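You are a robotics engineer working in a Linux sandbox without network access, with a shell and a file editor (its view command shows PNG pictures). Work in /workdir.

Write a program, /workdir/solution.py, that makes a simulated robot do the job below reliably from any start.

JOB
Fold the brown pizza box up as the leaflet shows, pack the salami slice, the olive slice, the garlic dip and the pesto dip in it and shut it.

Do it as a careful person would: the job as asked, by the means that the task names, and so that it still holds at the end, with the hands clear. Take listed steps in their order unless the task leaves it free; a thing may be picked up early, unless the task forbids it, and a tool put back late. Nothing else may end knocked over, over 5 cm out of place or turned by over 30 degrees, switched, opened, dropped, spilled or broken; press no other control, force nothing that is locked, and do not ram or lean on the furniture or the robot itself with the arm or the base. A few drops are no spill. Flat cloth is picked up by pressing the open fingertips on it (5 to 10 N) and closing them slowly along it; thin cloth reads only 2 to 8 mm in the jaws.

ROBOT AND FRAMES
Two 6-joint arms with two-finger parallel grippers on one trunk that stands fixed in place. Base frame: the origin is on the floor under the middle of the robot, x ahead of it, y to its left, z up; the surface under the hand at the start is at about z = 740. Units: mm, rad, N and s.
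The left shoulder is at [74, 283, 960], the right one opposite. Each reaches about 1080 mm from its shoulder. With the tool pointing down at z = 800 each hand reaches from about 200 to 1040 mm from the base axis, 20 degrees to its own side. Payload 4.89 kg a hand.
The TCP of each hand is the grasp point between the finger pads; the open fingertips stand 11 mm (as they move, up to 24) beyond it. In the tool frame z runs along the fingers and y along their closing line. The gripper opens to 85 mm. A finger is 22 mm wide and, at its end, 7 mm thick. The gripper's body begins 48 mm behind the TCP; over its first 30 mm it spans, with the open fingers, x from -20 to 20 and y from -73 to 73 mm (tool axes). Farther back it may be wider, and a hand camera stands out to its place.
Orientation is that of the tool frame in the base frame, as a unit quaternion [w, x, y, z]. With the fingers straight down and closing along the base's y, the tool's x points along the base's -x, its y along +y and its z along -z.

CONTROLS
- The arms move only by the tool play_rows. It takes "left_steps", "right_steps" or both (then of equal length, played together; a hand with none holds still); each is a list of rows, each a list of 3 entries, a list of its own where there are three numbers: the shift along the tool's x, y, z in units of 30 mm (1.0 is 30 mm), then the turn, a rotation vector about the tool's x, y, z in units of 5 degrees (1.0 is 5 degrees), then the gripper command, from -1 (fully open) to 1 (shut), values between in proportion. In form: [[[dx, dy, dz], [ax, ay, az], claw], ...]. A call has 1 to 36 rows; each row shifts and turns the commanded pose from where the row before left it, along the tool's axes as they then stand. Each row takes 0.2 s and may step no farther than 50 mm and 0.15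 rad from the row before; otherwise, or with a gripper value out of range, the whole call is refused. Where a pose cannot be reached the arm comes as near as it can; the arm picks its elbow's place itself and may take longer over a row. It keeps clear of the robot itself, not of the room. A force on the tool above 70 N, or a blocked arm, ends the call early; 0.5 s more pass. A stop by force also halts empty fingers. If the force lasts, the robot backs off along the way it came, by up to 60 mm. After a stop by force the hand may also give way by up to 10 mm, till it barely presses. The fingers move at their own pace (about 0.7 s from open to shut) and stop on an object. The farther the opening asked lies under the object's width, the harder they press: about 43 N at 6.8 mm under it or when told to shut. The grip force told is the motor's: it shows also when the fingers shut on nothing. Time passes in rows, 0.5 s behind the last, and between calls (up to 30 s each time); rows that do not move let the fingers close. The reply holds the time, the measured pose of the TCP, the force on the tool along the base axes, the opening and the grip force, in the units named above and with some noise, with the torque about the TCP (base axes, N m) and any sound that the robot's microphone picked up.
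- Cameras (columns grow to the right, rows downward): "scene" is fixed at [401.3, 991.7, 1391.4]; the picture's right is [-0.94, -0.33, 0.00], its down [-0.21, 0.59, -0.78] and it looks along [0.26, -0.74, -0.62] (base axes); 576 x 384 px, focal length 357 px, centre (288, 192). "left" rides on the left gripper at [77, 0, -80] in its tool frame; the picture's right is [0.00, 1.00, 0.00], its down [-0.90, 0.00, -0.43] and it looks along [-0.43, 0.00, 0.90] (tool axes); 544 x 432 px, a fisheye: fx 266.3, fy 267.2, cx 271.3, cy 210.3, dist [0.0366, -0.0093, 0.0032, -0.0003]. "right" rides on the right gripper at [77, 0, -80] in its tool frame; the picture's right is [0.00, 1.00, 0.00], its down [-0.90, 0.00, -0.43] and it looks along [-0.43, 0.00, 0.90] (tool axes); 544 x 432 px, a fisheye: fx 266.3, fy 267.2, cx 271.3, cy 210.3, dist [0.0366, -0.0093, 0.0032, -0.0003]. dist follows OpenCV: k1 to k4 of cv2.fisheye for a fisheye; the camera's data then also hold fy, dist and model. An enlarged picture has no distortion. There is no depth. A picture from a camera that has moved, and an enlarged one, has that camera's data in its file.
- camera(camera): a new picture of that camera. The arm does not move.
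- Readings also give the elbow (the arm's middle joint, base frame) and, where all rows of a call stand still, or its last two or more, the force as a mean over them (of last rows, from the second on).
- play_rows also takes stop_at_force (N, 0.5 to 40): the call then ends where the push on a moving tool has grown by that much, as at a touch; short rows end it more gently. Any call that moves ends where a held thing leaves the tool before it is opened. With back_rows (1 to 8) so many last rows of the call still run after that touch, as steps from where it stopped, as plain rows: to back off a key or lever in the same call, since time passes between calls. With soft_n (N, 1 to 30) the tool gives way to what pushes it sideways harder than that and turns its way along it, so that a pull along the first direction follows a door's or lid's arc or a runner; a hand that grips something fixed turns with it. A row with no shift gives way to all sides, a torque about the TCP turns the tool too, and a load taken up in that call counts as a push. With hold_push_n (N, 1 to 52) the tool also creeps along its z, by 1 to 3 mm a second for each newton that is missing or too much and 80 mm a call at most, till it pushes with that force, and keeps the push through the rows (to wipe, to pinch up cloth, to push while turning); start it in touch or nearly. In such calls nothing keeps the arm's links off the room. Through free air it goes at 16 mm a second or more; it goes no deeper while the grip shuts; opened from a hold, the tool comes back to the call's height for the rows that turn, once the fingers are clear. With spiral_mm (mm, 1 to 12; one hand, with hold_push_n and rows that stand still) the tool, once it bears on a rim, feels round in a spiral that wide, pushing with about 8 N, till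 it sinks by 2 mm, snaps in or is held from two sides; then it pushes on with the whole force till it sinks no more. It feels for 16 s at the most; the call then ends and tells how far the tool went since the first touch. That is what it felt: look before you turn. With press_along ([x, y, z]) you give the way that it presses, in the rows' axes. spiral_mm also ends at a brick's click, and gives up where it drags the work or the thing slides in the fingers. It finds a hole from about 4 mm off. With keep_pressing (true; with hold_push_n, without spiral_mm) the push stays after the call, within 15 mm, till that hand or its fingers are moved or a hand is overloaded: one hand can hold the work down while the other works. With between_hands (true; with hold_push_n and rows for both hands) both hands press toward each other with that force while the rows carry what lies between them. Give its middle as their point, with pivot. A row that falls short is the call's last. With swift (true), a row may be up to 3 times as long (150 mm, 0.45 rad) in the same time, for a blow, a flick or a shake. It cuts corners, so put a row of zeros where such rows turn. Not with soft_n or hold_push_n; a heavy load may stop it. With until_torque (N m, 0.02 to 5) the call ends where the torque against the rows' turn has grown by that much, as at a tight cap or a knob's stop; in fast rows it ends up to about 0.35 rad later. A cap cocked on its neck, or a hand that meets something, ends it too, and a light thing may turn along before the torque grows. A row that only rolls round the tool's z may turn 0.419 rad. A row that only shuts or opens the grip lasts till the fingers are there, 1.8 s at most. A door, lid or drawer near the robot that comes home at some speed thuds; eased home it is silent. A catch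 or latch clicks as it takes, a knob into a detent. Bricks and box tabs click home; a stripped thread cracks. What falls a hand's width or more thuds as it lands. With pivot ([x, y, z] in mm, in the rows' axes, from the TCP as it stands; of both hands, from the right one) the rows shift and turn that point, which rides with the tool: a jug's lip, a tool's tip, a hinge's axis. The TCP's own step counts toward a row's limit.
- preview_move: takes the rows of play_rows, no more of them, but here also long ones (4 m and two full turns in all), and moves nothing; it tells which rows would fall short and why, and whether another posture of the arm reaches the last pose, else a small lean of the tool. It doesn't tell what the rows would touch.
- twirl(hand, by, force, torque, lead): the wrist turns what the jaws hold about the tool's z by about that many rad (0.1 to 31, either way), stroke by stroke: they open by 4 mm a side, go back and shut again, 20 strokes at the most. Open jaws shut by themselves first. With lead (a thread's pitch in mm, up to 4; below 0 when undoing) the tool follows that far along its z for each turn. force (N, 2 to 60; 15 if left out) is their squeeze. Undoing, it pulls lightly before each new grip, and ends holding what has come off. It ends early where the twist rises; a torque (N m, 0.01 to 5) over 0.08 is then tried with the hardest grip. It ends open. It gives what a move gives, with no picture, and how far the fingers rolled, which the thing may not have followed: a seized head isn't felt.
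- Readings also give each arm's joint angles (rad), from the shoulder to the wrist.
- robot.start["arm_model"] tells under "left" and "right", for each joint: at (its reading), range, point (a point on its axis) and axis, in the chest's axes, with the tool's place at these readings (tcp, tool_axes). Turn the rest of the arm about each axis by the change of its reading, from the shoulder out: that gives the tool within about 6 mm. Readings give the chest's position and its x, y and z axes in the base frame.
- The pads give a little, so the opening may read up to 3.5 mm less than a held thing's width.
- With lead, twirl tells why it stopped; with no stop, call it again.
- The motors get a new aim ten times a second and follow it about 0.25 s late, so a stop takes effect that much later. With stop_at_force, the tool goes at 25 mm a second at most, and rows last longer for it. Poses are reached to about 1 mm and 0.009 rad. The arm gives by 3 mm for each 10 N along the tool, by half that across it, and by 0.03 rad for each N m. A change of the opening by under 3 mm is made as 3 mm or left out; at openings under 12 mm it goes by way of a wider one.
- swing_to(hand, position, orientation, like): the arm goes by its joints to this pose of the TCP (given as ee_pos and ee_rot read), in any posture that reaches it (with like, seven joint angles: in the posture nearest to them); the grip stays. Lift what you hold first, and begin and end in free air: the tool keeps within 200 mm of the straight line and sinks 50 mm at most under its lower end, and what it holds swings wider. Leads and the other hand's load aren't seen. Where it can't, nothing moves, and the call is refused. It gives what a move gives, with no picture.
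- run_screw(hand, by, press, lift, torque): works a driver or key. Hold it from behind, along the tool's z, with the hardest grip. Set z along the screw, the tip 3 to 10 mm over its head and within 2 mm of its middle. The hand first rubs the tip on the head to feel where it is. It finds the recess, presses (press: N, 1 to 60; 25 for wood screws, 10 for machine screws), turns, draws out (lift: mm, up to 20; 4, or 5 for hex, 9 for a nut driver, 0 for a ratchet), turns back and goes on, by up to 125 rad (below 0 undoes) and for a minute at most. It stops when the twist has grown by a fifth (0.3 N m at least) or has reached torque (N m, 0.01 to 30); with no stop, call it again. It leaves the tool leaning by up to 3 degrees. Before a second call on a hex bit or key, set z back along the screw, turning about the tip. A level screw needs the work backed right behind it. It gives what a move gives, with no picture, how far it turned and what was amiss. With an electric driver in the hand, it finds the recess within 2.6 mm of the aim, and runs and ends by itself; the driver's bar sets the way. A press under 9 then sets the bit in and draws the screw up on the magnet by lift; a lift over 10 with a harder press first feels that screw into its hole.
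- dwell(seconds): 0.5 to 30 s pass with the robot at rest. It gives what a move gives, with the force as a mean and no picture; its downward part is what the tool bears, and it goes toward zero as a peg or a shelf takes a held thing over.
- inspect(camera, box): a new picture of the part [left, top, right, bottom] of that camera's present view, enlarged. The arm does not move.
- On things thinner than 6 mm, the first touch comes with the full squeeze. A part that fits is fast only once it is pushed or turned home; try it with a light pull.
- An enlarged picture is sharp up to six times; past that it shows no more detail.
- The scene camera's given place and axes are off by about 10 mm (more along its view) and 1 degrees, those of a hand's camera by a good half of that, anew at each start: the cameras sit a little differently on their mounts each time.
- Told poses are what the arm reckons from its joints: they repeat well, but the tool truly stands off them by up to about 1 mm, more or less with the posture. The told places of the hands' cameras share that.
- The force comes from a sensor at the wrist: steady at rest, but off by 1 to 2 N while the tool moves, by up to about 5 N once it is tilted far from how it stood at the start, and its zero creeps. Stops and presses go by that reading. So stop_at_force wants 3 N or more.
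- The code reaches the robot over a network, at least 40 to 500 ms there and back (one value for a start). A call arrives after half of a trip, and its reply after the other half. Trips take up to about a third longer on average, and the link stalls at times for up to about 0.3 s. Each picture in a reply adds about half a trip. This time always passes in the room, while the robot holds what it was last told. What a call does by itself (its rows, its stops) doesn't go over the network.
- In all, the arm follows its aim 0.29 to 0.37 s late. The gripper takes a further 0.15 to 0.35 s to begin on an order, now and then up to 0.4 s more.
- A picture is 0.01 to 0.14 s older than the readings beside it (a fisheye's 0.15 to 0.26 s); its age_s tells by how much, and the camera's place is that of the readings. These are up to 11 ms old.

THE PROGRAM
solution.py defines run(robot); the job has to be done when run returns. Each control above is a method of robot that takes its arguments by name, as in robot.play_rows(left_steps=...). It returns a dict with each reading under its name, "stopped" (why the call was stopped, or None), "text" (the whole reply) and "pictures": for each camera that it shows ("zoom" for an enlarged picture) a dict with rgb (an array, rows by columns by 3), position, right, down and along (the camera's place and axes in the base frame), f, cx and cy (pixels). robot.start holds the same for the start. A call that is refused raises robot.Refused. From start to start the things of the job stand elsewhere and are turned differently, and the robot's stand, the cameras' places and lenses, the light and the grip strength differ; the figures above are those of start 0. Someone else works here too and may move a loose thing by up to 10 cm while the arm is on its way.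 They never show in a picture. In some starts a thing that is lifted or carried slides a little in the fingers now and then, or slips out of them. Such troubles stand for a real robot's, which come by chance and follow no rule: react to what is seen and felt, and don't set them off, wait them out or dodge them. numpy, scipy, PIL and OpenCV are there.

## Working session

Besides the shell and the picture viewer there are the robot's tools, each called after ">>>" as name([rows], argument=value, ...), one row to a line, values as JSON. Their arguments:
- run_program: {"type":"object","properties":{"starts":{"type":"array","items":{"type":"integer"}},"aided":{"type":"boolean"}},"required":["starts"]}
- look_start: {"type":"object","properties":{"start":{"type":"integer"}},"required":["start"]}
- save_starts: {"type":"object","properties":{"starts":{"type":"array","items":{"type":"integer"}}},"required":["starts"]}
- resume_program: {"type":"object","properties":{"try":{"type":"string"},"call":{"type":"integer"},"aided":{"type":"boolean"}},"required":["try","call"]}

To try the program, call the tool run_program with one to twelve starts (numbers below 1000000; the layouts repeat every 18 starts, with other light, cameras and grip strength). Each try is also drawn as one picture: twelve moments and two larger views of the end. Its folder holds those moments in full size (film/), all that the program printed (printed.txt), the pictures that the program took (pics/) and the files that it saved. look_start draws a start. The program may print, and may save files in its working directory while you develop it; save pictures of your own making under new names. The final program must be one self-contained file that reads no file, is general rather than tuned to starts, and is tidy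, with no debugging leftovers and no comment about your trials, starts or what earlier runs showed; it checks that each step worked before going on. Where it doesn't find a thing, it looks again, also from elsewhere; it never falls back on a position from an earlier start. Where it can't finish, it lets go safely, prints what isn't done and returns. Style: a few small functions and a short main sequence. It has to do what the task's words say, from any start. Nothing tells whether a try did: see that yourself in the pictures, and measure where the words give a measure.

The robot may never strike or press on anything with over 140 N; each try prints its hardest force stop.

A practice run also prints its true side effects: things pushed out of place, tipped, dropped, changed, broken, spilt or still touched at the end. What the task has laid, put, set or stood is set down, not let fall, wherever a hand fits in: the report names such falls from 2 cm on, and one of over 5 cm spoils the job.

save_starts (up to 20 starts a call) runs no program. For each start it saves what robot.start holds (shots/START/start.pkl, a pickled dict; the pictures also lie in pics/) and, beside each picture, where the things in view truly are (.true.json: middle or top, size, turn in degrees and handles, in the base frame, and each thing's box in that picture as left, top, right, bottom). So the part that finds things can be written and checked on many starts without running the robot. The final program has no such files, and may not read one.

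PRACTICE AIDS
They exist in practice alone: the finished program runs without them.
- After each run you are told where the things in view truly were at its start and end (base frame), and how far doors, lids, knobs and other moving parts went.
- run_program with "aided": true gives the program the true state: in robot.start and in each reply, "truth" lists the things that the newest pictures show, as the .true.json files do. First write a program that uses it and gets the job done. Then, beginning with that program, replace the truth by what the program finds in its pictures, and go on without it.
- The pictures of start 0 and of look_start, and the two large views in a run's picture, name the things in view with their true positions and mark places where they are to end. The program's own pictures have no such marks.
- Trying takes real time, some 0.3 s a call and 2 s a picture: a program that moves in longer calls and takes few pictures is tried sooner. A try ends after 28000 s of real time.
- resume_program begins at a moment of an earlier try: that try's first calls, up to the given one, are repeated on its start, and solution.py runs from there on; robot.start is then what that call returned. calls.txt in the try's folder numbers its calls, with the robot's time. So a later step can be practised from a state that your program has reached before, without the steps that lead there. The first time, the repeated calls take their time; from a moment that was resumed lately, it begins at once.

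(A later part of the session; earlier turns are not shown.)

```bash
cd /workdir; cat src/a_base.py src/c_look.py
```

```text
"""Folds the pizza box as its leaflet shows, packs the slices and the dips into it and shuts it.

Lengths are in mm and angles in degrees. Most poses are given in the box's frame: its origin is on
the table under the middle of the base, X points away from the robot, Y toward the lid and Z up.
A pose is (TCP, tool axes, opening of the jaws).
"""
import re
from collections import namedtuple
from contextlib import suppress

import cv2
import numpy as np
from scipy.optimize import least_squares
from scipy.spatial.transform import Rotation

LEFT, RIGHT = HANDS = 'left', 'right'
NEAR, FAR = FRONT, BACK = -1, 1
TABLE_Z, FLOOR_Z, BOARD_Z = 740., 743., 750.            # the table, the floor of the box and the serving board
RIGHT_ARM = 60, -420                                    # the middle of the right wrist's round of reach
OPEN = 85.
DOWN = np.diag([-1., 1., -1.])


class Unfinished(Exception):
    """A step has not worked and cannot be put right."""


# ---------------------------------------------------------------- geometry

def vec(*values):
    return np.array(values, float)


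def sin(angle):
    return np.sin(np.radians(angle))


def cos(angle):
    return np.cos(np.radians(angle))


def rot(axis, angle):
    return Rotation.from_euler(axis, angle, degrees=True).as_matrix()


def tool_axes(x, z):
    return np.column_stack([x, np.cross(z, x), z])


def tip_length(opening):
    """How far the fingertips stand beyond the TCP."""
    return np.sqrt(57 ** 2 - (opening / 2 - 5.2) ** 2) - 32.3


def tips_at(point, axes, opening, finger=0):
    """The pose that puts the middle between the fingertips, or one finger's inner edge, at a point."""
    return point - axes @ vec(0, finger * opening / 2, tip_length(opening)), axes, opening


def moved(pose, x=0, y=0, z=0):
    return pose[0] + vec(x, y, z), pose[1], pose[2]


def drawn_back(pose, distance):
    return pose[0] - pose[1][:, 2] * distance, pose[1], pose[2]


def jaws(pose, opening):
    return pose[0], pose[1], opening


# ---------------------------------------------------------------- the arms

class Bot:
    """The robot, with the poses that its hands were last sent to and what is known of the box."""

    def __init__(self, robot):
        self.robot, self.last = robot, robot.start
        self.edge = None                                # x of the table's near edge
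        self.place = np.zeros(3)                        # x, y and yaw of the box
        self.folds = {}                                 # angles of the panels that are not flat
        self.mount = {hand: np.zeros(6) for hand in HANDS}
        self.aim = {hand: self.reading(hand) for hand in HANDS}
        self.gap = {hand: min(OPEN, self.opening(hand)) for hand in HANDS}

    def opening(self, hand):
        return self.last[hand + '_opening']

    def reading(self, hand):
        w, x, y, z = self.last[hand + '_ee_rot']
        return vec(*self.last[hand + '_ee_pos']), Rotation.from_quat([x, y, z, w]).as_matrix()

    def frame(self):
        return vec(*self.place[:2], TABLE_Z), rot('z', self.place[2])

    def to_base(self, pose):
        origin, axes = self.frame()
        return origin + axes @ pose[0], axes @ pose[1], pose[2]

    def to_box(self, pose):
        origin, axes = self.frame()
        return axes.T @ (pose[0] - origin), axes.T @ pose[1], pose[2]

    def pose(self, hand):
        return self.to_box((*self.aim[hand], self.gap[hand]))

    def lag(self, hand):
        """How far a hand stands off the place that it was sent to."""
        return self.reading(hand)[0] - self.aim[hand][0]

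    def rows(self, hand, poses, step, turn):
        """Cuts a path into rows; each comes with the pose, in the base frame, at which it ends."""
        (p0, r0), w0, rows = self.aim[hand], self.gap[hand], []
        for p1, r1, w1 in map(self.to_base, poses):
            twist = Rotation.from_matrix(r0.T @ r1).as_rotvec()
            n = int(np.ceil(max(1, np.linalg.norm(p1 - p0) / step, np.linalg.norm(twist) / turn)))
            axes = [r0 @ Rotation.from_rotvec(twist * i / n).as_matrix() for i in range(n + 1)]
            for i in range(1, n + 1):
                gap = float(np.clip(w0 + (w1 - w0) * i / n, 0, OPEN))
                row = [(axes[i - 1].T @ (p1 - p0) / n / 30).tolist(),
                       (np.degrees(twist) / n / 5).tolist(), 1 - 2 * gap / OPEN]
                rows.append((row, (p0 + (p1 - p0) * i / n, axes[i], gap)))
            p0, r0, w0 = p1, r1, w1
        return rows

    def play(self, rows, **options):
        """Plays one call of rows for each hand in rows; returns how many were left out by a stop."""
        self.last = self.robot.play_rows(
            **{hand + '_steps': [row for row, _ in rows[hand]] for hand in rows}, **options)
        text, left_out = self.last['text'], 0
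        stop = re.search(r'stopped in row (\d+)', text)
        for hand, steps in rows.items():
            left_out = max(0, len(steps) - int(stop[1]) + 1) if stop else 0
            p, axes, self.gap[hand] = steps[-max(1, left_out)][1]
            self.aim[hand] = self.reading(hand) if 'out of reach' in text else (p, axes)
        if self.last['stopped']:
            self.aim = {hand: self.reading(hand) for hand in HANDS}
            if 'passed its limit' in text or 'blocked' in text:
                raise Unfinished('an arm ran into something')
        return left_out

    def path(self, hand, poses, step=40, turn=.13, **options):
        """Moves a hand through poses. Card that springs off the fingers does not end the move."""
        rows = self.rows(hand, poses, step, turn)
        for first in range(0, len(rows), 36):
            call = rows[first:first + 36]
            left_out = self.play({hand: call}, **options)
            if 'held thing left' in self.last['text']:
                rest = rows[first + len(call) - max(1, left_out):]
                return self.path(hand, [self.to_box(pose) for _, pose in rest], 48, .148, **options)
            if self.last['stopped']:
                return

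    def go(self, hand, *poses, slack=12):
        """Moves a hand through free air and goes on from where it has truly arrived."""
        self.path(hand, poses)
        (p, axes), (aim_p, aim_axes, _) = self.reading(hand), self.to_base(poses[-1])
        if np.linalg.norm(p - aim_p) > slack:
            raise Unfinished(f'the {hand} hand does not reach far enough')
        askew = Rotation.from_matrix(aim_axes.T @ axes).magnitude() > .01
        self.aim[hand] = p, axes if askew else aim_axes

    def touch(self, hand, depth, force):
        """Lowers a hand until it touches; returns whether it did."""
        self.path(hand, [moved(self.pose(hand), z=-depth)], stop_at_force=force)
        return bool(self.last['stopped'])

    def stay(self, hand, rows, **options):
        self.path(hand, [self.pose(hand)] * rows, **options)

    def dwell(self, seconds):
        self.last = self.robot.dwell(seconds=seconds)

    def set_jaws(self, hand, opening):
        """Opens or closes a hand's jaws and waits until they have come to rest."""
        self.path(hand, [jaws(self.pose(hand), opening)])
        for _ in range(8):
            before = self.opening(hand)
            self.dwell(.5)
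            if abs(self.opening(hand) - before) < .5:
                return

    def rise(self, hand, height):
        """Takes a hand straight up, off whatever it presses on."""
        self.path(hand, [moved(self.pose(hand), z=40)])
        self.aim[hand] = self.reading(hand)[0], self.aim[hand][1]
        pose = self.pose(hand)
        self.go(hand, moved(pose, z=max(0, height - pose[0][2])))

    def picture(self, hand, *poses):
        """Takes a hand through poses, lets it come to rest and returns what its camera sees."""
        self.go(hand, *poses, *[poses[-1] if poses else self.pose(hand)] * 2, slack=np.inf)
        return {**self.robot.camera(camera=hand)['pictures'][hand], 'mount': self.mount[hand]}

# ---------------------------------------------------------------- looking and holding

def toward(hand):
    return 1 if hand == LEFT else -1


def view(x, y, z, roll=0, lean=0):
    return vec(x, y, z), rot('z', roll) @ rot('y', -lean) @ DOWN, OPEN


def park(bot, hand):
    bot.rise(hand, 170)
    bot.go(hand, (vec(-80, 230 * toward(hand), 200), *bot.pose(hand)[1:]))


def has_load(bot, hand):
    """Whether the jaws press on something; soft food pushes back little more than the reading wavers."""
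    for _ in range(3):
        if bot.last[hand + '_grasp_force'] > .45:
            return True
        bot.dwell(.5)
    return False


def set_down(bot, hand, level):
    """Lowers a hand to a level, or until what it holds is borne; a first touch high above it is tried again."""
    for _ in range(2):
        if bot.pose(hand)[0][2] > level + 8:
            bot.touch(hand, bot.pose(hand)[0][2] - level, 3)


def let_go(bot, hand):
    """Sets down any food that a hand may hold, opens its jaws and takes it away from the work."""
    if hand == RIGHT and DIP.squeeze <= bot.gap[hand] <= SLICE.squeeze:
        set_down(bot, hand, 22)
    bot.set_jaws(hand, min(OPEN, bot.opening(hand) + 15))
    bot.path(hand, [drawn_back(bot.pose(hand), 40)])
    bot.rise(hand, 170)


def look(bot, hand, wanted=None):
    """Finds the box anew, from other places if need be; returns whether it has the wanted folds."""
    wanted, seen = wanted or {}, False
    over_lid = hand == LEFT and 'back wall' in {**bot.folds, **wanted}
    pose = view(35, 110, 300) if over_lid else view(10, 150, 220) if hand == LEFT else view(10, -140, 200)
    if bot.pose(hand)[0][2] < 100:
        bot.rise(hand, 130)
    here, place, folds = bot.pose(hand), bot.place, bot.folds
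    way = [moved(here, z=max(0, 270 - here[0][2]))] if over_lid else []
    for x, y, z in (0, 0, 0), (-50, 25, 10), (-20, 50, 50):
        fit = locate(bot.picture(hand, *way, moved(pose, x, y * toward(hand), z)), place, folds, wanted)
        if fit.good:
            bot.place, bot.folds, seen = fit.place, fit.folds, True
            if all(abs(fit.folds[name] - angle) < 15 for name, angle in wanted.items()):
                return True
        way = []
    if not seen:
        raise Unfinished('the box is not to be seen in the shape that it should have')
    return False


def pin(bot, hand, opening):
    """Pins the base to the table with two spread fingertips, and has the other hand see that they are on it."""
    axes = rot('x', -25 * toward(hand)) @ rot('z', -90 * toward(hand)) @ DOWN
    pose = tips_at(vec(0, 50 if hand == LEFT else -35, 3), axes, opening)
    for _ in range(3):
        place = bot.place
        bot.go(hand, moved(pose, z=100), moved(pose, z=58))
        on_base = bot.touch(hand, 70, 5) and bot.pose(hand)[0][2] < pose[0][2] + 6
        if on_base:
            bot.stay(hand, 5, hold_push_n=45, keep_pressing=True, press_along=(axes.T @ vec(0, 0, -1)).tolist())
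        look(bot, RIGHT if hand == LEFT else LEFT)
        if on_base and np.linalg.norm((bot.place - place)[:2]) < 10:
            return
        bot.rise(hand, 170)
    raise Unfinished('the base cannot be held down')


def make_fold(bot, hand, wanted, fold, *arguments):
    """Makes a fold, looks at it with the same hand and makes it again where it has not taken."""
    for _ in range(3):
        fold(bot, *arguments)
        if look(bot, hand, wanted):
            return
    raise Unfinished(f'the {list(wanted)[-1]} will not stay folded')


# ---------------------------------------------------------------- placing the blank

def find_blank(bot):
    """Looks for the flat blank from where the left hand starts, and from farther out if need be."""
    start = bot.pose(LEFT)
    for x, y in (0, 0), (80, -40), (80, 80):
        picture = bot.picture(LEFT, moved(start, x, y))
        place = seek_box(picture, vec(*picture['position'][:2], 0) + [200, -50, 0], {})
        fit = fit_box([picture], place, {}, calibrate=True)
        if fit.good:
            bot.place = fit.place
            return
    raise Unfinished('the box is not to be seen')


def calibrate(bot, hand, *views):
    """Learns from several views of the flat blank how a camera sits on its hand; returns the first picture."""
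    for _ in range(3):
        pictures = [bot.picture(hand, pose) for pose in views]
        fit = fit_box(pictures, bot.place, {}, calibrate=True)
        fit = fit_box([{**picture, 'mount': fit.mount} for picture in pictures], fit.place, {}, calibrate=True)
        if fit.good:
            bot.place, bot.mount[hand] = fit.place, fit.mount
            return {**pictures[0], 'mount': fit.mount}
        bot.place = seek_box(pictures[-1], bot.place, {})
    raise Unfinished(f'the {hand} camera does not see the blank clearly')


def carried(bot, pose, goal, shares):
    """The poses of a hand that rides on the box while the box goes to the goal."""
    shift, turn = rot('z', -bot.place[2]) @ vec(*(goal - bot.place)[:2], 0), goal[2] - bot.place[2]
    return [(rot('z', turn * s) @ pose[0] + shift * s, rot('z', turn * s) @ pose[1], pose[2]) for s in shares]


def is_at(bot, goal, distance, angle):
    return np.all(np.abs(goal - bot.place) < [distance, distance, angle])


def drag(bot, goal):
    """Slides the flat blank toward a place with one fingertip of each hand."""
    poses = {LEFT: tips_at(vec(-30, 200, 3), rot('z', -90) @ DOWN, 0),
             RIGHT: tips_at(vec(-60, -130, 3), rot('z', 10) @ rot('y', -25) @ DOWN, 0)}
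    for hand in HANDS:
        bot.go(hand, moved(poses[hand], z=80), moved(poses[hand], z=30))
        bot.touch(hand, 40, 4)
    rows = {}
    for hand in HANDS:
        way = carried(bot, moved(bot.pose(hand), z=-4), goal, np.r_[0, 0, np.linspace(0, 1, 14), 1])
        rows[hand] = bot.rows(hand, way + [moved(way[-1], z=z) for z in (10, 40, 80, 120)], 50, .15)
    bot.play(rows)
    bot.place = goal


def place_blank(bot):
    """Brings the blank square to the table's edge, where both hands reach all round it."""
    find_blank(bot)
    picture = calibrate(bot, LEFT, view(-10, 90, 260, -bot.place[2]), view(0, 170, 220, 90), view(0, 0, 220, -90))
    bot.edge, limit = free_table(picture, bot.place)
    goal = vec(bot.edge + 105, max(limit + 238, 140), 0)
    goal -= vec(1, .2, 0) * np.clip(np.linalg.norm(goal[:2] - RIGHT_ARM) - 950, 0, 34)     # the right arm must reach it
    for attempt in range(6):
        if is_at(bot, goal, 6 + attempt, 1.8 + attempt / 4):
            park(bot, LEFT)
            calibrate(bot, RIGHT, view(0, -160, 220, -90), view(-25, -115, 220), view(-80, -55, 220, 90))
            return
        drag(bot, vec(goal[0], max(goal[1], bot.place[1]), 0) if abs(bot.place[2]) > 8 else goal)
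        look(bot, LEFT)
    raise Unfinished('the blank cannot be brought within reach')
```

```bash
cd /workdir; cat src/c_steps.py
```

```text
# ---------------------------------------------------------------- folding the tray

def under_edge(bot, hand, pose_at):
    """Sets an open finger on the table beside a flat edge; returns the fingertip's height there."""
    pose = pose_at(0)
    bot.go(hand, moved(pose, z=80), moved(pose, z=7))
    bot.touch(hand, 9, 3)
    return bot.pose(hand)[0][2] - pose[0][2] - 1.5


def fold_side(bot, side):
    """Pushes on the edge of a side until it rises, and bends it over until the crease has set."""
    axes = rot('y', 4 * side) @ rot('z', -90) @ DOWN

    def at(angle, radius, z=0):
        return tips_at(vec(side * (91.5 + radius * cos(angle)), 15, radius * sin(angle) + z), axes, OPEN, side)

    floor = under_edge(bot, LEFT, lambda z: at(0, 53, z))
    angles = 3, 7, 12, 18, 25, 32, *range(40, 141, 10), 147
    bot.path(LEFT, [at(0, radius, floor) for radius in (49, 46, 43, 42.5)]
             + [at(a, np.interp(a, [30, 60, 90], [42.5, 42, 40])) for a in angles])
    bot.dwell(12)
    bot.path(LEFT, [at(a, 41) for a in (130, 110, 90, 70)] + [at(70, 41, 60)])


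def fold_ear(bot, hand, side, end):
    """Sweeps an ear of a standing side inward with the shut fingers."""
    axes = rot('x', 35 if (side, end) == (FAR, FRONT) else 0) @ DOWN

    def at(angle):
        outward, along = vec(side * cos(angle), end * sin(angle), 0), vec(-side * sin(angle), end * cos(angle), 0)
        thickness = np.abs(outward @ axes[:, :2]) @ [11, 7] + 1.5
        return tips_at(vec(side * 92.5, end * 93.3, 10) + 42 * along + thickness * outward, axes, 0)

    bot.go(hand, moved(at(-22), z=65))
    bot.path(hand, [at(a) for a in (-22, *range(-10, 141, 10), 142)])
    bot.dwell(12)
    bot.path(hand, [at(a) for a in range(127, 55, -15)] + [moved(at(60), z=70)])


def outer_tip(y, z, tilt, opening=OPEN, end=FRONT):
    """The pose with the tip of the finger that is nearer that end of the blank at (y, z)."""
    return tips_at(vec(0, y, z), rot('x', -end * tilt) @ DOWN, opening, end)


def astride(z, opening):
    """The pose with one finger on either side of the front wall."""
    return tips_at(vec(0, -93, z), DOWN, opening)


def crease_wall_top(bot):
    """Lifts the front panel by its edge and pushes on, so that it buckles at the top of the wall."""
    def at(angle):
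        radius = 104 - np.interp(angle, [3, 8, 17, 25], [5.5, 4.5, 4, 6])
        tilt = np.interp(angle, [1.5, 5, 12, 20], [4, 12, 30, 45])
        return outer_tip(-96.5 - radius * cos(angle), radius * sin(angle) - .5, tilt)

    floor = under_edge(bot, RIGHT, lambda z: outer_tip(-206, z, 4))
    bot.path(RIGHT, [outer_tip(y, floor, 4) for y in (-201, -198, -195.5, -195)]
             + [at(a) for a in (1.5, 3, 5, 8, 11, 14, 17, 20, 22.5)]
             + [outer_tip(*p) for p in ((-185, 40.5, 45), (-180, 42, 45), (-174, 43, 45), (-166, 43, 38),
                                        (-156, 43, 28), (-144, 43, 18), (-130, 40, 10))], turn=.07)
    bot.path(RIGHT, [outer_tip(-146, 35, 6), outer_tip(-153, 20, 4)]
             + [outer_tip(y, floor, 4) for y in (-153, -147, -143.5, -142.5)], step=10)
    if bot.lag(RIGHT)[2] > 5:                           # the inner finger rides on the folded edge: ease it down
        bot.path(RIGHT, [outer_tip(-143.5, floor, 5 + i, 75 - 10 * i) for i in (0, 1, 2, 2, 2, 2)], step=2)
        bot.path(RIGHT, [outer_tip(y, floor, 4) for y in (-143.5, -142.5)], step=2)


def standing(angle):
    """The pose with the right hand's outer finger behind the front wall as that rises."""
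    radius = np.interp(angle, [40, 90], [46, 38])
    y = -96.5 - radius * cos(angle) - np.interp(angle, [40, 90], [0, 2])
    return outer_tip(y, radius * sin(angle), np.interp(angle, [30, 90], [4, 30]))


def fold_front(bot):
    """Stands the front wall up, rolls the inner wall over the ears and pinches it home."""
    angles = 3, 7, 12, 18, 25, 32, 40, 50, 60, 70, 80, 90
    if bot.folds.get('front wall', 0) < 15:
        crease_wall_top(bot)
    else:
        bot.go(RIGHT, moved(standing(25), z=90))
        angles = angles[4:]
    bot.path(RIGHT, [standing(a) for a in angles] + [outer_tip(-99, 37, 66)])
    rolling = (37, 64, 45), (36, 45, 37), (36, 27, 31), (35, 4, 27), (26, 0, 24)
    bot.path(RIGHT, [outer_tip(-99, *p) for p in rolling], step=2.5, turn=.05)
    pinch_front(bot)


def pinch_front(bot):
    """Pinches the double wall flat, then lowers the fingers, which drags the tabs into their slots."""
    for _ in range(4):
        bot.path(RIGHT, [outer_tip(-99, 13, 0, 23)] * 2, step=2.5)
        bot.path(RIGHT, [outer_tip(-99, 17, 0, 13)], step=1.2)
        bot.path(RIGHT, [astride(17, 0)] * 14)
        if bot.opening(RIGHT) < 10.8:
            break
    bot.path(RIGHT, [astride(9, 0)] * 6, step=1.5)
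    bot.path(RIGHT, [astride(11, 40)] * 4 + [astride(75, 40)])


def seat_front(bot):
    """Presses on the top of the front wall, and pinches it again while it stands too high."""
    pose = tips_at(vec(0, -90, 60), rot('x', 5) @ rot('z', -90) @ DOWN, 0)
    for tries_left in 2, 1, 0:
        bot.go(RIGHT, moved(pose, z=20), pose)
        bot.touch(RIGHT, 15, 4)
        bot.stay(RIGHT, 10, hold_push_n=45)
        height = 60 + bot.reading(RIGHT)[0][2] - bot.to_base(pose)[0][2]
        bot.rise(RIGHT, 120)
        if height < 53.2 or not tries_left:
            return
        bot.go(RIGHT, astride(80, 30), astride(30, 30))
        pinch_front(bot)


def slide_tray(bot, goal):
    """Takes the tray by its front wall and slides it to the goal."""
    for _ in range(3):
        bot.go(RIGHT, astride(100, 36), astride(60, 36))
        if not bot.touch(RIGHT, 32, 5):
            bot.path(RIGHT, [astride(28, opening) for opening in (25, 15, 3, 3, 3)])
            if 8 < bot.opening(RIGHT) < 12:
                bot.path(RIGHT, carried(bot, bot.pose(RIGHT), goal, np.linspace(0, 1, 9)))
                bot.place = goal
            bot.set_jaws(RIGHT, 36)
        bot.rise(RIGHT, 120)
        look(bot, LEFT)
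        if is_at(bot, goal, 10, 3):
            return
    raise Unfinished('the tray cannot be turned on the table')


# ---------------------------------------------------------------- folding the lid

def raise_lid(bot):
    """Gets a finger under the flap where that overhangs the table and lifts lid and back wall as one plate."""
    def at(angle, radius=None):
        radius = radius or np.interp(angle, [14, 30], [263, 251.5])
        tilt = np.interp(angle, [0, 8, 30, 98], [35, 45, 45, -3])
        y, z = 96.5 + radius * cos(angle) + 1.5 * sin(angle), radius * sin(angle) - .5
        return moved(outer_tip(y, z, tilt, end=BACK), x=-45)

    bot.go(LEFT, moved(at(-3, 283), z=120), moved(at(-3, 283), z=40))
    bot.path(LEFT, [at(-3, 283)] + [at(a) for a in (-3, -1, 1, 3, 5, 8, 11, 14, *range(20, 99, 6))], step=30)
    bot.dwell(12)
    bot.path(LEFT, [at(a) for a in (90, 80, 70, 60, 50, 44)]
             + [moved(outer_tip(327, 222, 35, end=BACK), x=-45), outer_tip(330, 330, 20, end=BACK)])


def lid_axes(angle):
    """The directions up the raised lid and out of its inner face."""
    return vec(0, cos(angle), sin(angle)), vec(0, -sin(angle), cos(angle))


def fold_wing(bot, side):
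    """Turns a wing up between the fingers, then pinches it against the lid until the crease has set."""
    def at(lid, angle, reach, opening, slant):
        up, inward = lid_axes(lid)
        out = vec(side, 0, 0) * cos(angle) + inward * sin(angle)
        axes = tool_axes(side * (up * sin(slant) - out * cos(slant)), -up * cos(slant) - out * sin(slant))
        return tips_at(vec(side * 87, 96.5, 1.5) + 195.5 * up + reach * out, axes, opening)

    def fork(angle, opening=0):
        return at(40, angle, 30, opening, 25)

    def pinch(angle, wider=0, out=0):
        half = (180 - angle) / 2
        return at(43, -half, 10 + out - 27 * cos(half), 54 * sin(half) + 3 / cos(half) + wider, 30)

    start = bot.folds.get(f'{SIDE[side]} wing', 0)
    bot.go(LEFT, (vec(0, 380, 290), rot('x', -45) @ rot('z', -90) @ DOWN, 70),
           drawn_back(fork(start, 70), 90), drawn_back(fork(start, 70), 45))
    bot.path(LEFT, [fork(start, opening) for opening in (70, 55, 40, 25, 10, 0, 0, 0)])
    bot.path(LEFT, [fork(a) for a in np.r_[5:121:7.5, 125] if a > start])
    bot.dwell(6)
    bot.path(LEFT, [fork(a) for a in np.r_[118:65:-7.5]] + [fork(68, 30)] * 3 + [drawn_back(fork(68, 30), 55)])
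    bot.path(LEFT, [drawn_back(pinch(67, 16, 40), 55), pinch(67, 16, 40)])
    bot.path(LEFT, [pinch(67, 12, 6), pinch(67)], step=6)
    bot.path(LEFT, [pinch(a) for a in np.r_[75:121:7.5, 127:163:7, [163] * 4]])
    bot.dwell(12)
    bot.path(LEFT, [pinch(a) for a in range(153, 85, -12)] + [pinch(90, 12, 35), drawn_back(pinch(90, 12, 35), 60)])


def fold_flap(bot):
    """Turns the flap up between the fingers until the crease has set."""
    up, inward = lid_axes(40)

    def fork(angle, opening=0):
        out, near = up * cos(angle) + inward * sin(angle), vec(NEAR, 0, 0)
        axes = tool_axes(near * cos(35) - out * sin(35), -out * cos(35) - near * sin(35))
        return tips_at(vec(0, 96.5, 1.5) + 233 * up + 17 * out, axes, opening)

    start = bot.folds.get('flap', 0)
    bot.go(LEFT, drawn_back(fork(start, 70), 110), drawn_back(fork(start, 70), 50))
    bot.path(LEFT, [fork(start, opening) for opening in (70, 55, 40, 25, 10, 0, 0, 0)])
    bot.path(LEFT, [fork(a) for a in np.r_[5:113:7, 113] if a > start])
    bot.dwell(10)
    bot.path(LEFT, [fork(a) for a in np.r_[106:64:-7]] + [fork(65, 30)] * 3 + [drawn_back(fork(65, 30), 70)])


# ---------------------------------------------------------------- packing

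OVER_BOX = view(10, -20, 170, lean=15)


def find_food(bot, food, first):
    """Looks for a thing beside the box and in it, from one place after another, beginning with the given one."""
    middle = vec(bot.edge + 220, bot.place[1] - 250, BOARD_Z)
    poses = [bot.to_box(moved(view(x, y, 230, lean=lean), *middle))
             for x, y, lean in ((-150, -80, 8), (10, -80, 8), (-90, -200, 15), (-120, 40, 15))]
    poses.insert(1, OVER_BOX)
    for pose in poses[first:] + poses[:first]:
        sight = match_food([bot.picture(RIGHT, pose)], food, middle, 330, np.arange(0, 360, 8), 2)
        if sight.score > food.kind.sure:
            return sight
    raise Unfinished(f'the {food.name} is not to be seen')


def look_closely(bot, food, sight, heading, lean):
    """Makes sure of a thing's place, level and turn from two heights over it."""
    pose = bot.to_box(grasp(food.kind, sight.foot, heading, lean, food.kind.width + 10))
    pictures = [bot.picture(RIGHT, moved(pose, z=z)) for z in (110, 35)]
    in_box = np.abs(bot.to_box((sight.foot, DOWN, 0))[0]).max() < 90
    yaws = sight.yaw + np.r_[-12:13:3, 168:193:3]
    return best_of(*(match_food(pictures, food, vec(*sight.foot[:2], z), 28, yaws, 1)
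                     for z in ([FLOOR_Z] if in_box else [TABLE_Z, BOARD_Z])))


def goal_of(bot, food):
    return Sight(1, bot.to_base((vec(*food.place, FLOOR_Z - TABLE_Z), DOWN, 0))[0], bot.place[2])


def lies_well(bot, food, sight):
    """Whether a thing lies at its place, where the wings and the flap come down clear of it."""
    x, y, _ = np.abs((sight.foot - goal_of(bot, food).foot) @ bot.frame()[1])
    askew = abs(sin(sight.yaw - bot.place[2])) if food.spots else 0
    return sight.score > food.kind.sure and x + 25 * askew < 5 and y < 9


def astray(bot):
    """Finds the box anew from above and returns the things that do not lie at their places in it."""
    picture, foods = bot.picture(RIGHT, OVER_BOX), []
    fit = locate(picture, bot.place, bot.folds, {})
    if fit.good:
        bot.place = fit.place
    for food in FOODS:
        _, foot, yaw = goal_of(bot, food)
        if not lies_well(bot, food, match_food([picture], food, foot, 20, yaw + np.r_[-9:10:3, 171:190:3], 1)):
            foods.append(food)
    return foods


def within_reach(pose):
    """Whether the right arm gets to a pose in the base frame with its elbow still a little bent."""
    return np.linalg.norm((pose[0] - 255 * pose[1][:, 2])[:2] - RIGHT_ARM) < 905


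def grasp(kind, foot, heading, lean, opening):
    """The pose in which the right hand holds a thing that stands on the point foot."""
    axes = rot('z', heading) @ rot('y', -lean) @ DOWN
    beyond = (kind.grip_z - kind.tip_z) / cos(lean)
    return jaws(tips_at(foot + vec(0, 0, kind.grip_z) + axes[:, 2] * beyond, axes, kind.width), opening)


def bearing_of(foot):
    return np.degrees(np.arctan2(*(foot[:2] - RIGHT_ARM)[::-1]))


def along(line, heading):
    """Of the two directions along a line, the one that is nearer a heading."""
    return heading + (line - heading + 90) % 180 - 90


def plan_grasp(bot, food, sight, swing):
    """A heading and a lean of the hand that serve both to take a thing and to set it down, or None."""
    ahead, goal = bearing_of(sight.foot), goal_of(bot, food)
    for heading in [along(sight.yaw, ahead)] if food.spots else [ahead + swing, ahead]:
        for lean in (15, 20, 24, 28) if food.spots else (15, 20, 24, 28, 32):
            if (within_reach(grasp(food.kind, sight.foot, heading, lean, 0))
                    and within_reach(grasp(food.kind, goal.foot, goal.yaw, lean, 0))):
                return heading, lean
    return None


def pull_closer(bot, food, sight):
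    """Hooks the fingertips behind a thing that lies too far out and draws it toward the robot."""
    ahead = bearing_of(sight.foot)
    heading = (ahead + along(sight.yaw + 90, ahead)) / 2 if food.spots else ahead
    out = vec(cos(heading), sin(heading), 0)
    behind = sight.foot + (food.kind.width - 4) * out
    steep, flat = (tips_at(behind + vec(0, 0, z), rot('z', heading) @ rot('y', -lean) @ DOWN, 30)
                   for lean, z in ((35, 12.5), (45, 16)))
    pose = bot.to_box(steep if within_reach(steep) else flat)
    bot.go(RIGHT, moved(pose, z=70), moved(pose, z=25))
    bot.touch(RIGHT, 25, 4)
    hooked = bot.to_base(bot.pose(RIGHT))
    bot.path(RIGHT, [bot.to_box(moved(hooked, *(-distance * out))) for distance in (90, 82)], step=8)
    bot.rise(RIGHT, 120)


def take(bot, food, sight, heading, lean):
    """Picks a thing up gently and lifts it higher than the walls; returns whether the hand has it."""
    kind = food.kind
    heading = along(sight.yaw, heading) if food.spots else heading
    pose = bot.to_box(grasp(kind, sight.foot, heading, lean, kind.width + 10))
    bot.go(RIGHT, moved(pose, z=32))
    if bot.touch(RIGHT, 32, 3.5):
        if bot.pose(RIGHT)[0][2] > pose[0][2] + 6:
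            return False
        pose = moved(bot.pose(RIGHT), z=3)
    bot.path(RIGHT, [pose])
    bot.set_jaws(RIGHT, kind.squeeze)
    bot.path(RIGHT, [moved(bot.pose(RIGHT), z=z) for z in (15, TABLE_Z + 72 - sight.foot[2])], step=15)
    return has_load(bot, RIGHT)


def put(bot, food, lean):
    """Carries the held thing over the wall and sets it down at its place in the box."""
    _, foot, yaw = goal_of(bot, food)
    pose = bot.to_box(grasp(food.kind, foot, yaw, lean, food.kind.squeeze))
    bot.path(RIGHT, [moved(pose, z=69)], step=25)
    set_down(bot, RIGHT, pose[0][2] - 1)
    bot.set_jaws(RIGHT, food.kind.width + 4)
    bot.rise(RIGHT, 110)


def pack_one(bot, food, may_pull):
    """Moves a thing until it is seen at its place; if it is out of reach and may not be pulled, returns its x."""
    sight, misses = None, 0
    for _ in range(9):
        sight = sight or find_food(bot, food, misses // 2)
        plan = plan_grasp(bot, food, sight, 25 * misses * (-1) ** misses)
        if plan is None:
            if not may_pull:
                return sight.foot[0]
            pull_closer(bot, food, sight)
            sight = None
            continue
        sight = look_closely(bot, food, sight, *plan)
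        if lies_well(bot, food, sight):
            bot.rise(RIGHT, 130)
            return 0
        if sight.score > food.kind.sure and take(bot, food, sight, *plan):
            put(bot, food, plan[1])
            sight = goal_of(bot, food)
        else:
            let_go(bot, RIGHT)
            sight, misses = None, misses + 1
    raise Unfinished(f'the {food.name} cannot be brought to its place')


# ---------------------------------------------------------------- shutting

def pressing(point, normal, tilt=62, opening=50):
    """The pose with the left hand's inner finger on the outer face of card through a point (y, z)."""
    across, back = vec(cos(tilt), -sin(tilt)), vec(sin(tilt), cos(tilt))
    depth = min((a * across + b * back) @ normal for a, b in ((0, 0), (-6.5, 0), (-13, 6.5)))
    return tips_at(vec(0, *(point + normal * (1.5 - depth))), rot('x', -tilt) @ DOWN, opening, -1)


def behind_lid(angle, distance):
    """Pushes on the lid while it is still in line with the back wall."""
    return pressing(vec(96.5, 1.5) + distance * vec(cos(angle), sin(angle)), vec(sin(angle), -cos(angle)))


def on_lid(slope, distance=36, tilt=62, opening=50):
    """Pushes on the lid while it stands open by slope on the upright back wall."""
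    point = vec(96.5, 51.5) + distance * vec(-cos(slope), sin(slope))
    return pressing(point, vec(sin(slope), cos(slope)), tilt, opening)


def on_lid_and_wall(slope):
    """Pushes on the lid with one finger while the other keeps the back wall upright."""
    tilt, opening = min(62, slope + 17), np.interp(slope, [16, 45], [66, 50])
    for distance in np.arange(34, 80, .25):
        pose = on_lid(slope, distance, tilt, opening)
        if (pose[0] + pose[1] @ vec(0, opening / 2, tip_length(opening)))[1] <= 98:
            break
    return pose


def fence(y, z):
    """The pose with the flanks of the right hand's fingertips at (y, z), facing the front wall."""
    axes = rot('x', 30) @ rot('z', 90) @ DOWN
    return tips_at(vec(0, y, z) + 11 * axes[:, 0], axes, 50)


def tucking(slope, flap, radius=28, wider=0):
    """The pose with the right hand's fingers on lid and flap, bending the flap in to that angle."""
    half, axes = (180 - flap) / 2, rot('x', flap / 2 - slope) @ DOWN
    crease = vec(0, 96.5 - 183 * cos(slope), 51.5 + 183 * sin(slope))
    opening = 2 * (radius * sin(half) + 1.5 * cos(half)) + wider
    return tips_at(crease + axes[:, 2] * (radius * cos(half) - 1.5 * sin(half)), axes, opening)


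def swing_lid(bot):
    """The left hand swings the lid over while the right one braces the box."""
    bot.go(RIGHT, fence(-125, 120), fence(-110, 30))
    bot.path(RIGHT, [fence(-94, 30)], step=4)
    start = behind_lid(26, 215)
    bot.go(LEFT, (vec(0, 400, 300), *start[1:]), drawn_back(start, 60))
    bot.path(LEFT, [behind_lid(a, np.interp(a, [50, 88], [215, 88])) for a in np.arange(26, 89, 3.1)]
             + [on_lid(slope) for slope in range(88, 47, -4)])
    bot.path(LEFT, [on_lid_and_wall(slope) for slope in range(45, 23, -3)])


def grip_crease(bot):
    """Sets the right hand's fingers astride the crease of the flap; returns whether they sit well."""
    for lower in 0, 2, -2:
        bot.path(RIGHT, [drawn_back(tucking(24, 65), 55)])
        bot.path(RIGHT, [drawn_back(tucking(24 - lower, 65), 10), tucking(22, 65)], step=6)
        if bot.opening(RIGHT) < 55 and bot.lag(RIGHT)[2] < 2.5:
            return True
    return False


def tuck_flap(bot):
    """Bends the flap in, so that it passes behind the front wall; returns whether the lid then goes right down."""
    bot.path(RIGHT, [tucking(22, flap) for flap in (70, 75, 80, 85, 90, 95, 100, 105, 108, 108, 108)]
             + [tucking(slope, 108) for slope in (20, 18, 16, 14, 12, 10.5, 10.5, 10.5)]
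             + [tucking(9, 100, 25), tucking(7, 92, 20), tucking(5, 88, 14)])
    home = tips_at(vec(0, -55, 54), rot('x', 20) @ DOWN, 0)
    bot.path(RIGHT, [moved(bot.pose(RIGHT), z=25), moved(home, z=31)])
    bot.touch(RIGHT, 31, 20)
    return bot.reading(RIGHT)[0][2] < bot.to_base(home)[0][2] + 4


def shut_lid(bot):
    """Shuts the lid and takes both hands off it; returns whether it went right down."""
    swing_lid(bot)
    bot.path(RIGHT, [fence(-150, 110)])
    is_down = grip_crease(bot) and tuck_flap(bot)
    bot.path(RIGHT, [moved(bot.pose(RIGHT), y=-30, z=100)])
    park(bot, RIGHT)
    bot.path(LEFT, [moved(bot.pose(LEFT), y=30, z=40), moved(bot.pose(LEFT), y=120, z=240)])
    bot.dwell(10)
    return is_down


# ---------------------------------------------------------------- the job

def fold_tray(bot):
    pin(bot, RIGHT, 30)
    for side, name in SIDE.items():
        make_fold(bot, LEFT, {f'{name} side': 82}, fold_side, side)
    park(bot, LEFT)
    park(bot, RIGHT)
    pin(bot, LEFT, 50)
    for side, name in SIDE.items():
        make_fold(bot, RIGHT, {f'{name} front ear': 85}, fold_ear, RIGHT, side, FRONT)
    for _ in range(3):
        make_fold(bot, RIGHT, TRAY, fold_front)
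        seat_front(bot)
        if look(bot, RIGHT, TRAY):
            return bot.rise(LEFT, 170)
    raise Unfinished('the tabs of the front wall do not hold')


def fold_lid(bot):
    look(bot, LEFT)
    x, y, _ = bot.place                                 # turned so that the flap overhangs the table's edge
    slide_tray(bot, vec(x - 6, max(y - 82, np.interp(x, [605, 755], [170, 135])), np.interp(x, [605, 755], [14, 20])))
    pin(bot, RIGHT, 50)
    for side, name in SIDE.items():
        make_fold(bot, LEFT, {f'{name} back ear': 85}, fold_ear, LEFT, side, BACK)
    make_fold(bot, LEFT, {'lid': 1, 'back wall': 37.5}, raise_lid)
    if bot.place[0] < 640:                              # too near the robot for the left arm to get round a wing
        bot.rise(RIGHT, 120)
        slide_tray(bot, vec(655, *bot.place[1:]))
        pin(bot, RIGHT, 50)
    for side, name in SIDE.items():
        make_fold(bot, LEFT, {f'{name} wing': 93}, fold_wing, side)
    make_fold(bot, LEFT, {'flap': 66}, fold_flap)
    bot.rise(RIGHT, 170)


def pack(bot):
    bot.go(LEFT, (vec(35, 250, 330), rot('x', -25) @ DOWN, OPEN))
    left_at = {food: pack_one(bot, food, may_pull=False) for food in FOODS}
    for _ in range(2):
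        foods = astray(bot)
        if not foods:
            return
        for food in sorted(foods, key=left_at.get):     # the nearer first, or one would be pulled against the other
            pack_one(bot, food, may_pull=True)


def shut(bot):
    park(bot, RIGHT)
    look(bot, LEFT)
    for _ in range(3):
        is_down = shut_lid(bot)
        if look(bot, RIGHT, SHUT) and is_down:
            return
    raise Unfinished('the lid will not stay shut')


def run(robot):
    bot = Bot(robot)
    steps = [(place_blank, 'placing the blank'), (fold_tray, 'folding the tray'), (fold_lid, 'folding the lid'),
             (pack, 'packing the food'), (shut, 'shutting the box')]
    try:
        while steps:
            steps[0][0](bot)
            steps.pop(0)
    except (Unfinished, robot.Refused) as reason:
        for hand in HANDS:
            with suppress(Unfinished, robot.Refused):
                let_go(bot, hand)
        print(f'Stopped, as {reason}. Not done:', ', '.join(name for _, name in steps))
```

```bash
cd /workdir; ls runs/077_start149 runs/077_start149/pics runs/077_start149/film; sed -n 1,76p runs/077_start149/calls.txt | tr '\n' ';' | cut -c1-2500
```

```text
runs/077_start149:
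calls.txt
film
film.png
pics
printed.txt
solution.py

runs/077_start149/film:
00_0s.png
01_21s.png
02_42s.png
03_57s.png
04_78s.png
05_95s.png
06_120s.png
07_155s.png
08_190s.png
09_215s.png
10_261s.png
11_299s.png

runs/077_start149/pics:
000_left.json
000_left.png
000_right.json
000_right.png
000_scene.json
000_scene.png
002_left.json
002_left.png
004_left.json
004_left.png
007_left.json
007_left.png
010_left.json
010_left.png
020_left.json
020_left.png
029_left.json
029_left.png
036_right.json
036_right.png
038_right.json
038_right.png
041_right.json
041_right.png
048_left.json
048_left.png
059_left.json
059_left.png
068_left.json
068_left.png
083_right.json
083_right.png
091_right.json
091_right.png
099_right.json
099_right.png
1 1.3 s play_rows;2 1.4 s camera;3 4.7 s play_rows;4 4.8 s camera;5 8.5 s play_rows;6 8.6 s camera;7 14.8 s play_rows;8 14.9 s camera;9 18.7 s play_rows;10 21.1 s play_rows;11 24.2 s play_rows;12 26.3 s play_rows;13 31.2 s play_rows;14 35.0 s play_rows;15 35.1 s camera;16 39.9 s play_rows;17 42.2 s play_rows;18 43.8 s play_rows;19 45.9 s play_rows;20 51.0 s play_rows;21 54.7 s play_rows;22 54.9 s camera;23 56.7 s play_rows;24 57.6 s play_rows;25 59.2 s play_rows;26 63.1 s play_rows;27 63.2 s camera;28 67.1 s play_rows;29 67.2 s camera;30 71.0 s play_rows;31 71.2 s camera;32 74.7 s play_rows;33 77.8 s play_rows;34 80.2 s play_rows;35 83.1 s play_rows;36 83.2 s camera;37 87.9 s play_rows;38 89.9 s play_rows;39 95.0 s play_rows;40 107.9 s dwell;41 109.9 s play_rows;42 113.6 s play_rows;43 113.7 s camera;44 119.0 s play_rows;45 120.3 s play_rows;46 125.5 s play_rows;47 138.1 s dwell;48 140.1 s play_rows;49 143.8 s play_rows;50 143.9 s camera;51 146.8 s play_rows;52 147.7 s play_rows;53 149.3 s play_rows;54 150.3 s play_rows;55 151.3 s play_rows;56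 152.6 s play_rows;57 154.6 s play_rows;58 159.2 s play_rows;59 162.5 s play_rows;60 165.0 s play_rows;61 169.6 s play_rows;62 169.7 s camera;63 172.4 s play_rows;64 176.9 s play_rows;65 189.5 s dwell;66 191.7 s play_rows;67 193.7 s play_rows;68 193.8 s camera;69 197.4 s play_rows;70 202.0 s play_rows;71 214.6 s dwell;72 216.8 s play_rows;73 218.9 s play_rows;74 219.0 s camera;75 222.6 s play_rows;76 223.9 s play_rows;
```

View /workdir/runs/077_start149/film.png

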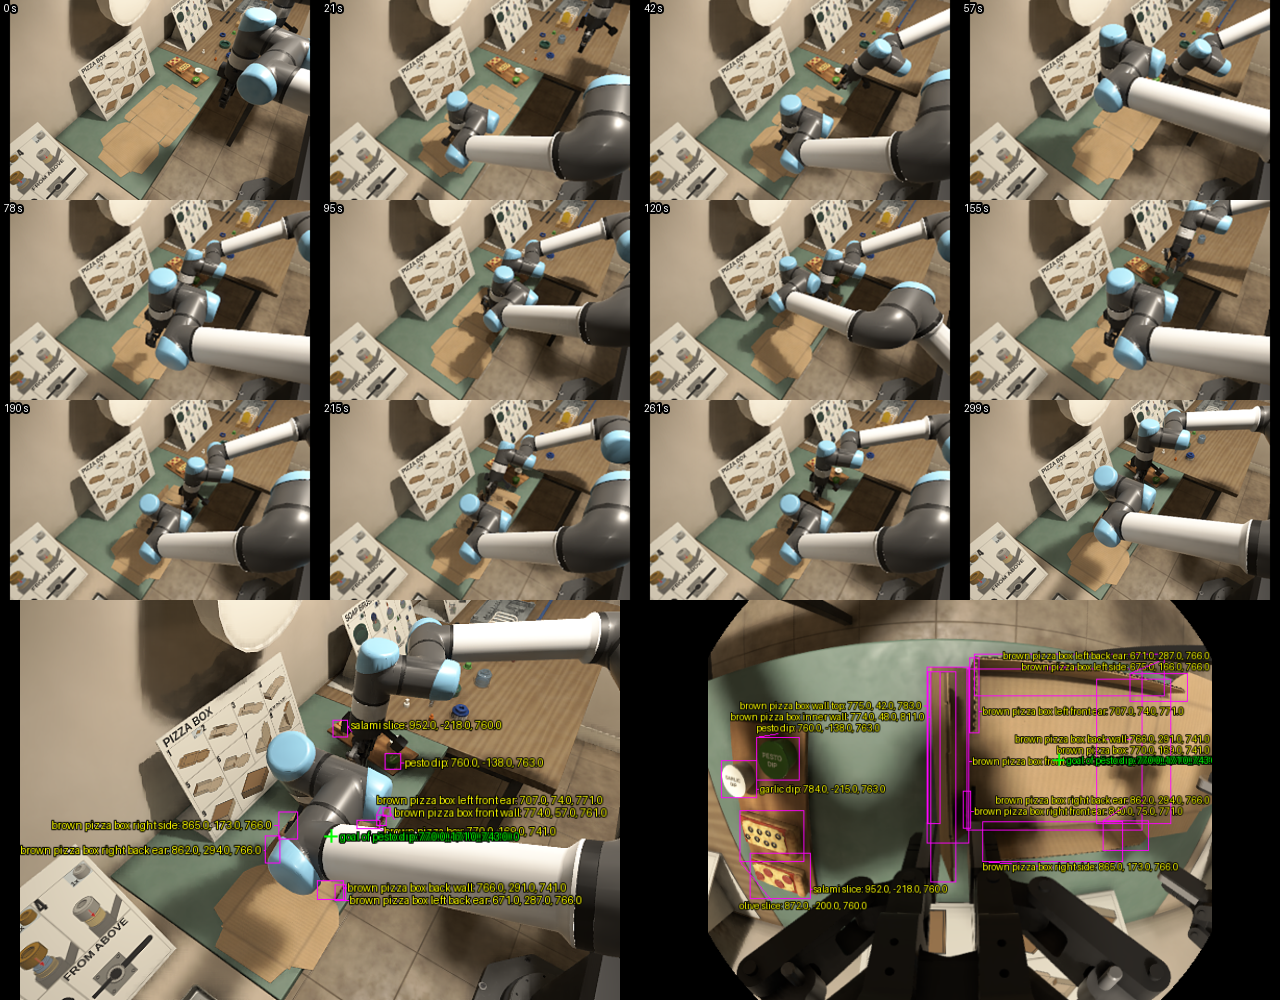

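```bash
cd /workdir; cat src/z_log.py; cat dev/build.sh
```

```text
import pickle, sys, time
SH={'left side':'LS','right side':'RS','left front ear':'LFE','right front ear':'RFE','left back ear':'LBE','right back ear':'RBE','front wall':'FW','wall top':'WT','inner wall':'IW','back wall':'BW','lid':'LID','left lid wing':'LW','right lid wing':'RW','lid flap':'FL'}
NCALL=[0]; SEEN={}; SHOTS=[]; LAST={}
def log(*a):
    with open('log.txt','a') as f: print(NCALL[0],*a,file=f)
def fmt(v): return '('+' '.join(f'{x:.1f}' for x in v)+')'
def caller(skip):
    f=sys._getframe(2)
    while f.f_code.co_name in skip: f=f.f_back
    return f.f_code.co_name
def force(bot,hand): return bot.frame()[1].T @ vec(*bot.last[hand + '_contact_force'])
_play=Bot.play
def play(self,rows,**o):
    NCALL[0]+=1
    try: return _play(self,rows,**o)
    finally:
        h=list(rows)[0]; L=self.last
        e=' '.join(l for l in L['text'].split('\n') if not l.startswith(('time','left_','right_','chest','left joints','right joints')))
        if 'by as much as was asked' in e: e='TOUCH'
        m=self.to_box((*self.reading(h),0))[0]
        log(caller(('path','go','touch','stay','rise','under_edge','picture','picture_','set_down')),h[0],fmt(m),'d',fmt(m-self.pose(h)[0]),'F',fmt(force(self,h)),'op',self.opening(h),L[h+'_grasp_force'],'|',fmt(force(self,LEFT if h==RIGHT else RIGHT)),e[:200])
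Bot.play=play
_dwell=Bot.dwell
def dwell(self,s):
    NCALL[0]+=1; _dwell(self,s); log('dwell',fmt(force(self,LEFT)),fmt(force(self,RIGHT)))
Bot.dwell=dwell
def true_place(T):
    M={'':(0,0),'front wall':(0,-96.5),'back wall':(0,96.5),'left side':(-91.5,-0.25),'right side':(91.5,-0.25)}
    if abs(T.get('back wall',{'now':9})['now'])<3: M['lid']=(0,146.5); M['lid flap']=(0,329.5)
    A=np.array([M[k] for k in M if k in T],float); P=np.array([T[k].get('pivot',T[k].get('centre'))[:2] for k in M if k in T],float)
    if len(A)<3: return vec(np.nan,np.nan,np.nan)
    a=(A-A.mean(0))@[1,1j]; p=(P-P.mean(0))@[1,1j]; yaw=np.degrees(np.angle((p*a.conj()).sum()))
    return vec(*(P.mean(0)-rot('z',yaw)[:2,:2]@A.mean(0)),yaw)
def picture_(self,hand,*poses):
    self.go(hand, *poses, *[poses[-1] if poses else self.pose(hand)] * 2, slack=np.inf)
    NCALL[0]+=1; r=self.robot.camera(camera=hand)
    T={t['name'].replace('brown pizza box','').strip():t for t in r.get('truth',[])}
    SEEN.update(T); LAST.clear(); LAST.update(T); tag=caller(('<listcomp>','search'))
    SHOTS.append(dict(n=NCALL[0],cam=hand,tag=tag,truth=T,place=self.place.copy(),folds=dict(self.folds),mount=self.mount[hand].copy(),edge=self.edge,tcp={h:self.reading(h) for h in HANDS},op={h:self.opening(h) for h in HANDS}))
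    pickle.dump(SHOTS,open('shots.pkl','wb'))
    if tag in('look','calibrate'): log('T',fmt(true_place(T)),' '.join(sorted(f"{SH[n]}={t['now']:.0f}" for n,t in T.items() if n in SH and abs(t['now'])>1.5)))
    return {**r['pictures'][hand],'mount':self.mount[hand]}
Bot.picture=picture_
_locate=locate; _fit=fit_box; SC=[]
def fit_box(*a,**k):
    r=_fit(*a,**k); SC.append(r.score)
    if k.get('calibrate'): log('CAL',r.score,r.good,'err',fmt(r.place-true_place(LAST)),np.round(r.mount,2))
    return r
def locate(picture,place,folds,wanted):
    SC.clear(); r=_locate(picture,place,folds,wanted); SHOTS[-1]['wanted']=wanted
    log('FIT',list(wanted)[-1] if wanted else '-',r.good,r.score,'err',fmt(r.place-true_place(LAST)),'dev',fmt([r.folds[k]-a for k,a in wanted.items()][-3:]),[int(s) for s in SC])
    return r
_free=free_table
def free_table(*a):
    r=_free(*a); log('EDGE',fmt(r)); return r
_match=match_food
def match_food(picture,food,foot,radius,yaws,step):
    r=_match(picture,food,foot,radius,yaws,step); t=LAST.get(food.name)
    log('FOOD',caller(('<genexpr>','search')),food.name,'%.2f'%r.score,fmt(r.foot),*(('err',fmt(r.foot-[*t['centre'][:2],t['foot_top_z'][0]]),'yaw %.0f'%((r.yaw-t['yaw']+180)%360-180 if food.spots else 0),'tilt',t['tilt']) if t else ()))
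    return r
cd /workdir; python - "$@" <<'P'
import sys
parts=['a_base','b_model','b_see','c_look','c_steps']+sys.argv[1:]
open('solution.py','w').write('\n'.join(open(f'src/{p}.py').read().rstrip('\n')+'\n' for p in parts))
P
python -m pyflakes solution.py 2>/dev/null | head; python -c "import ast;ast.parse(open('/workdir/solution.py').read())"; wc -l solution.py
```

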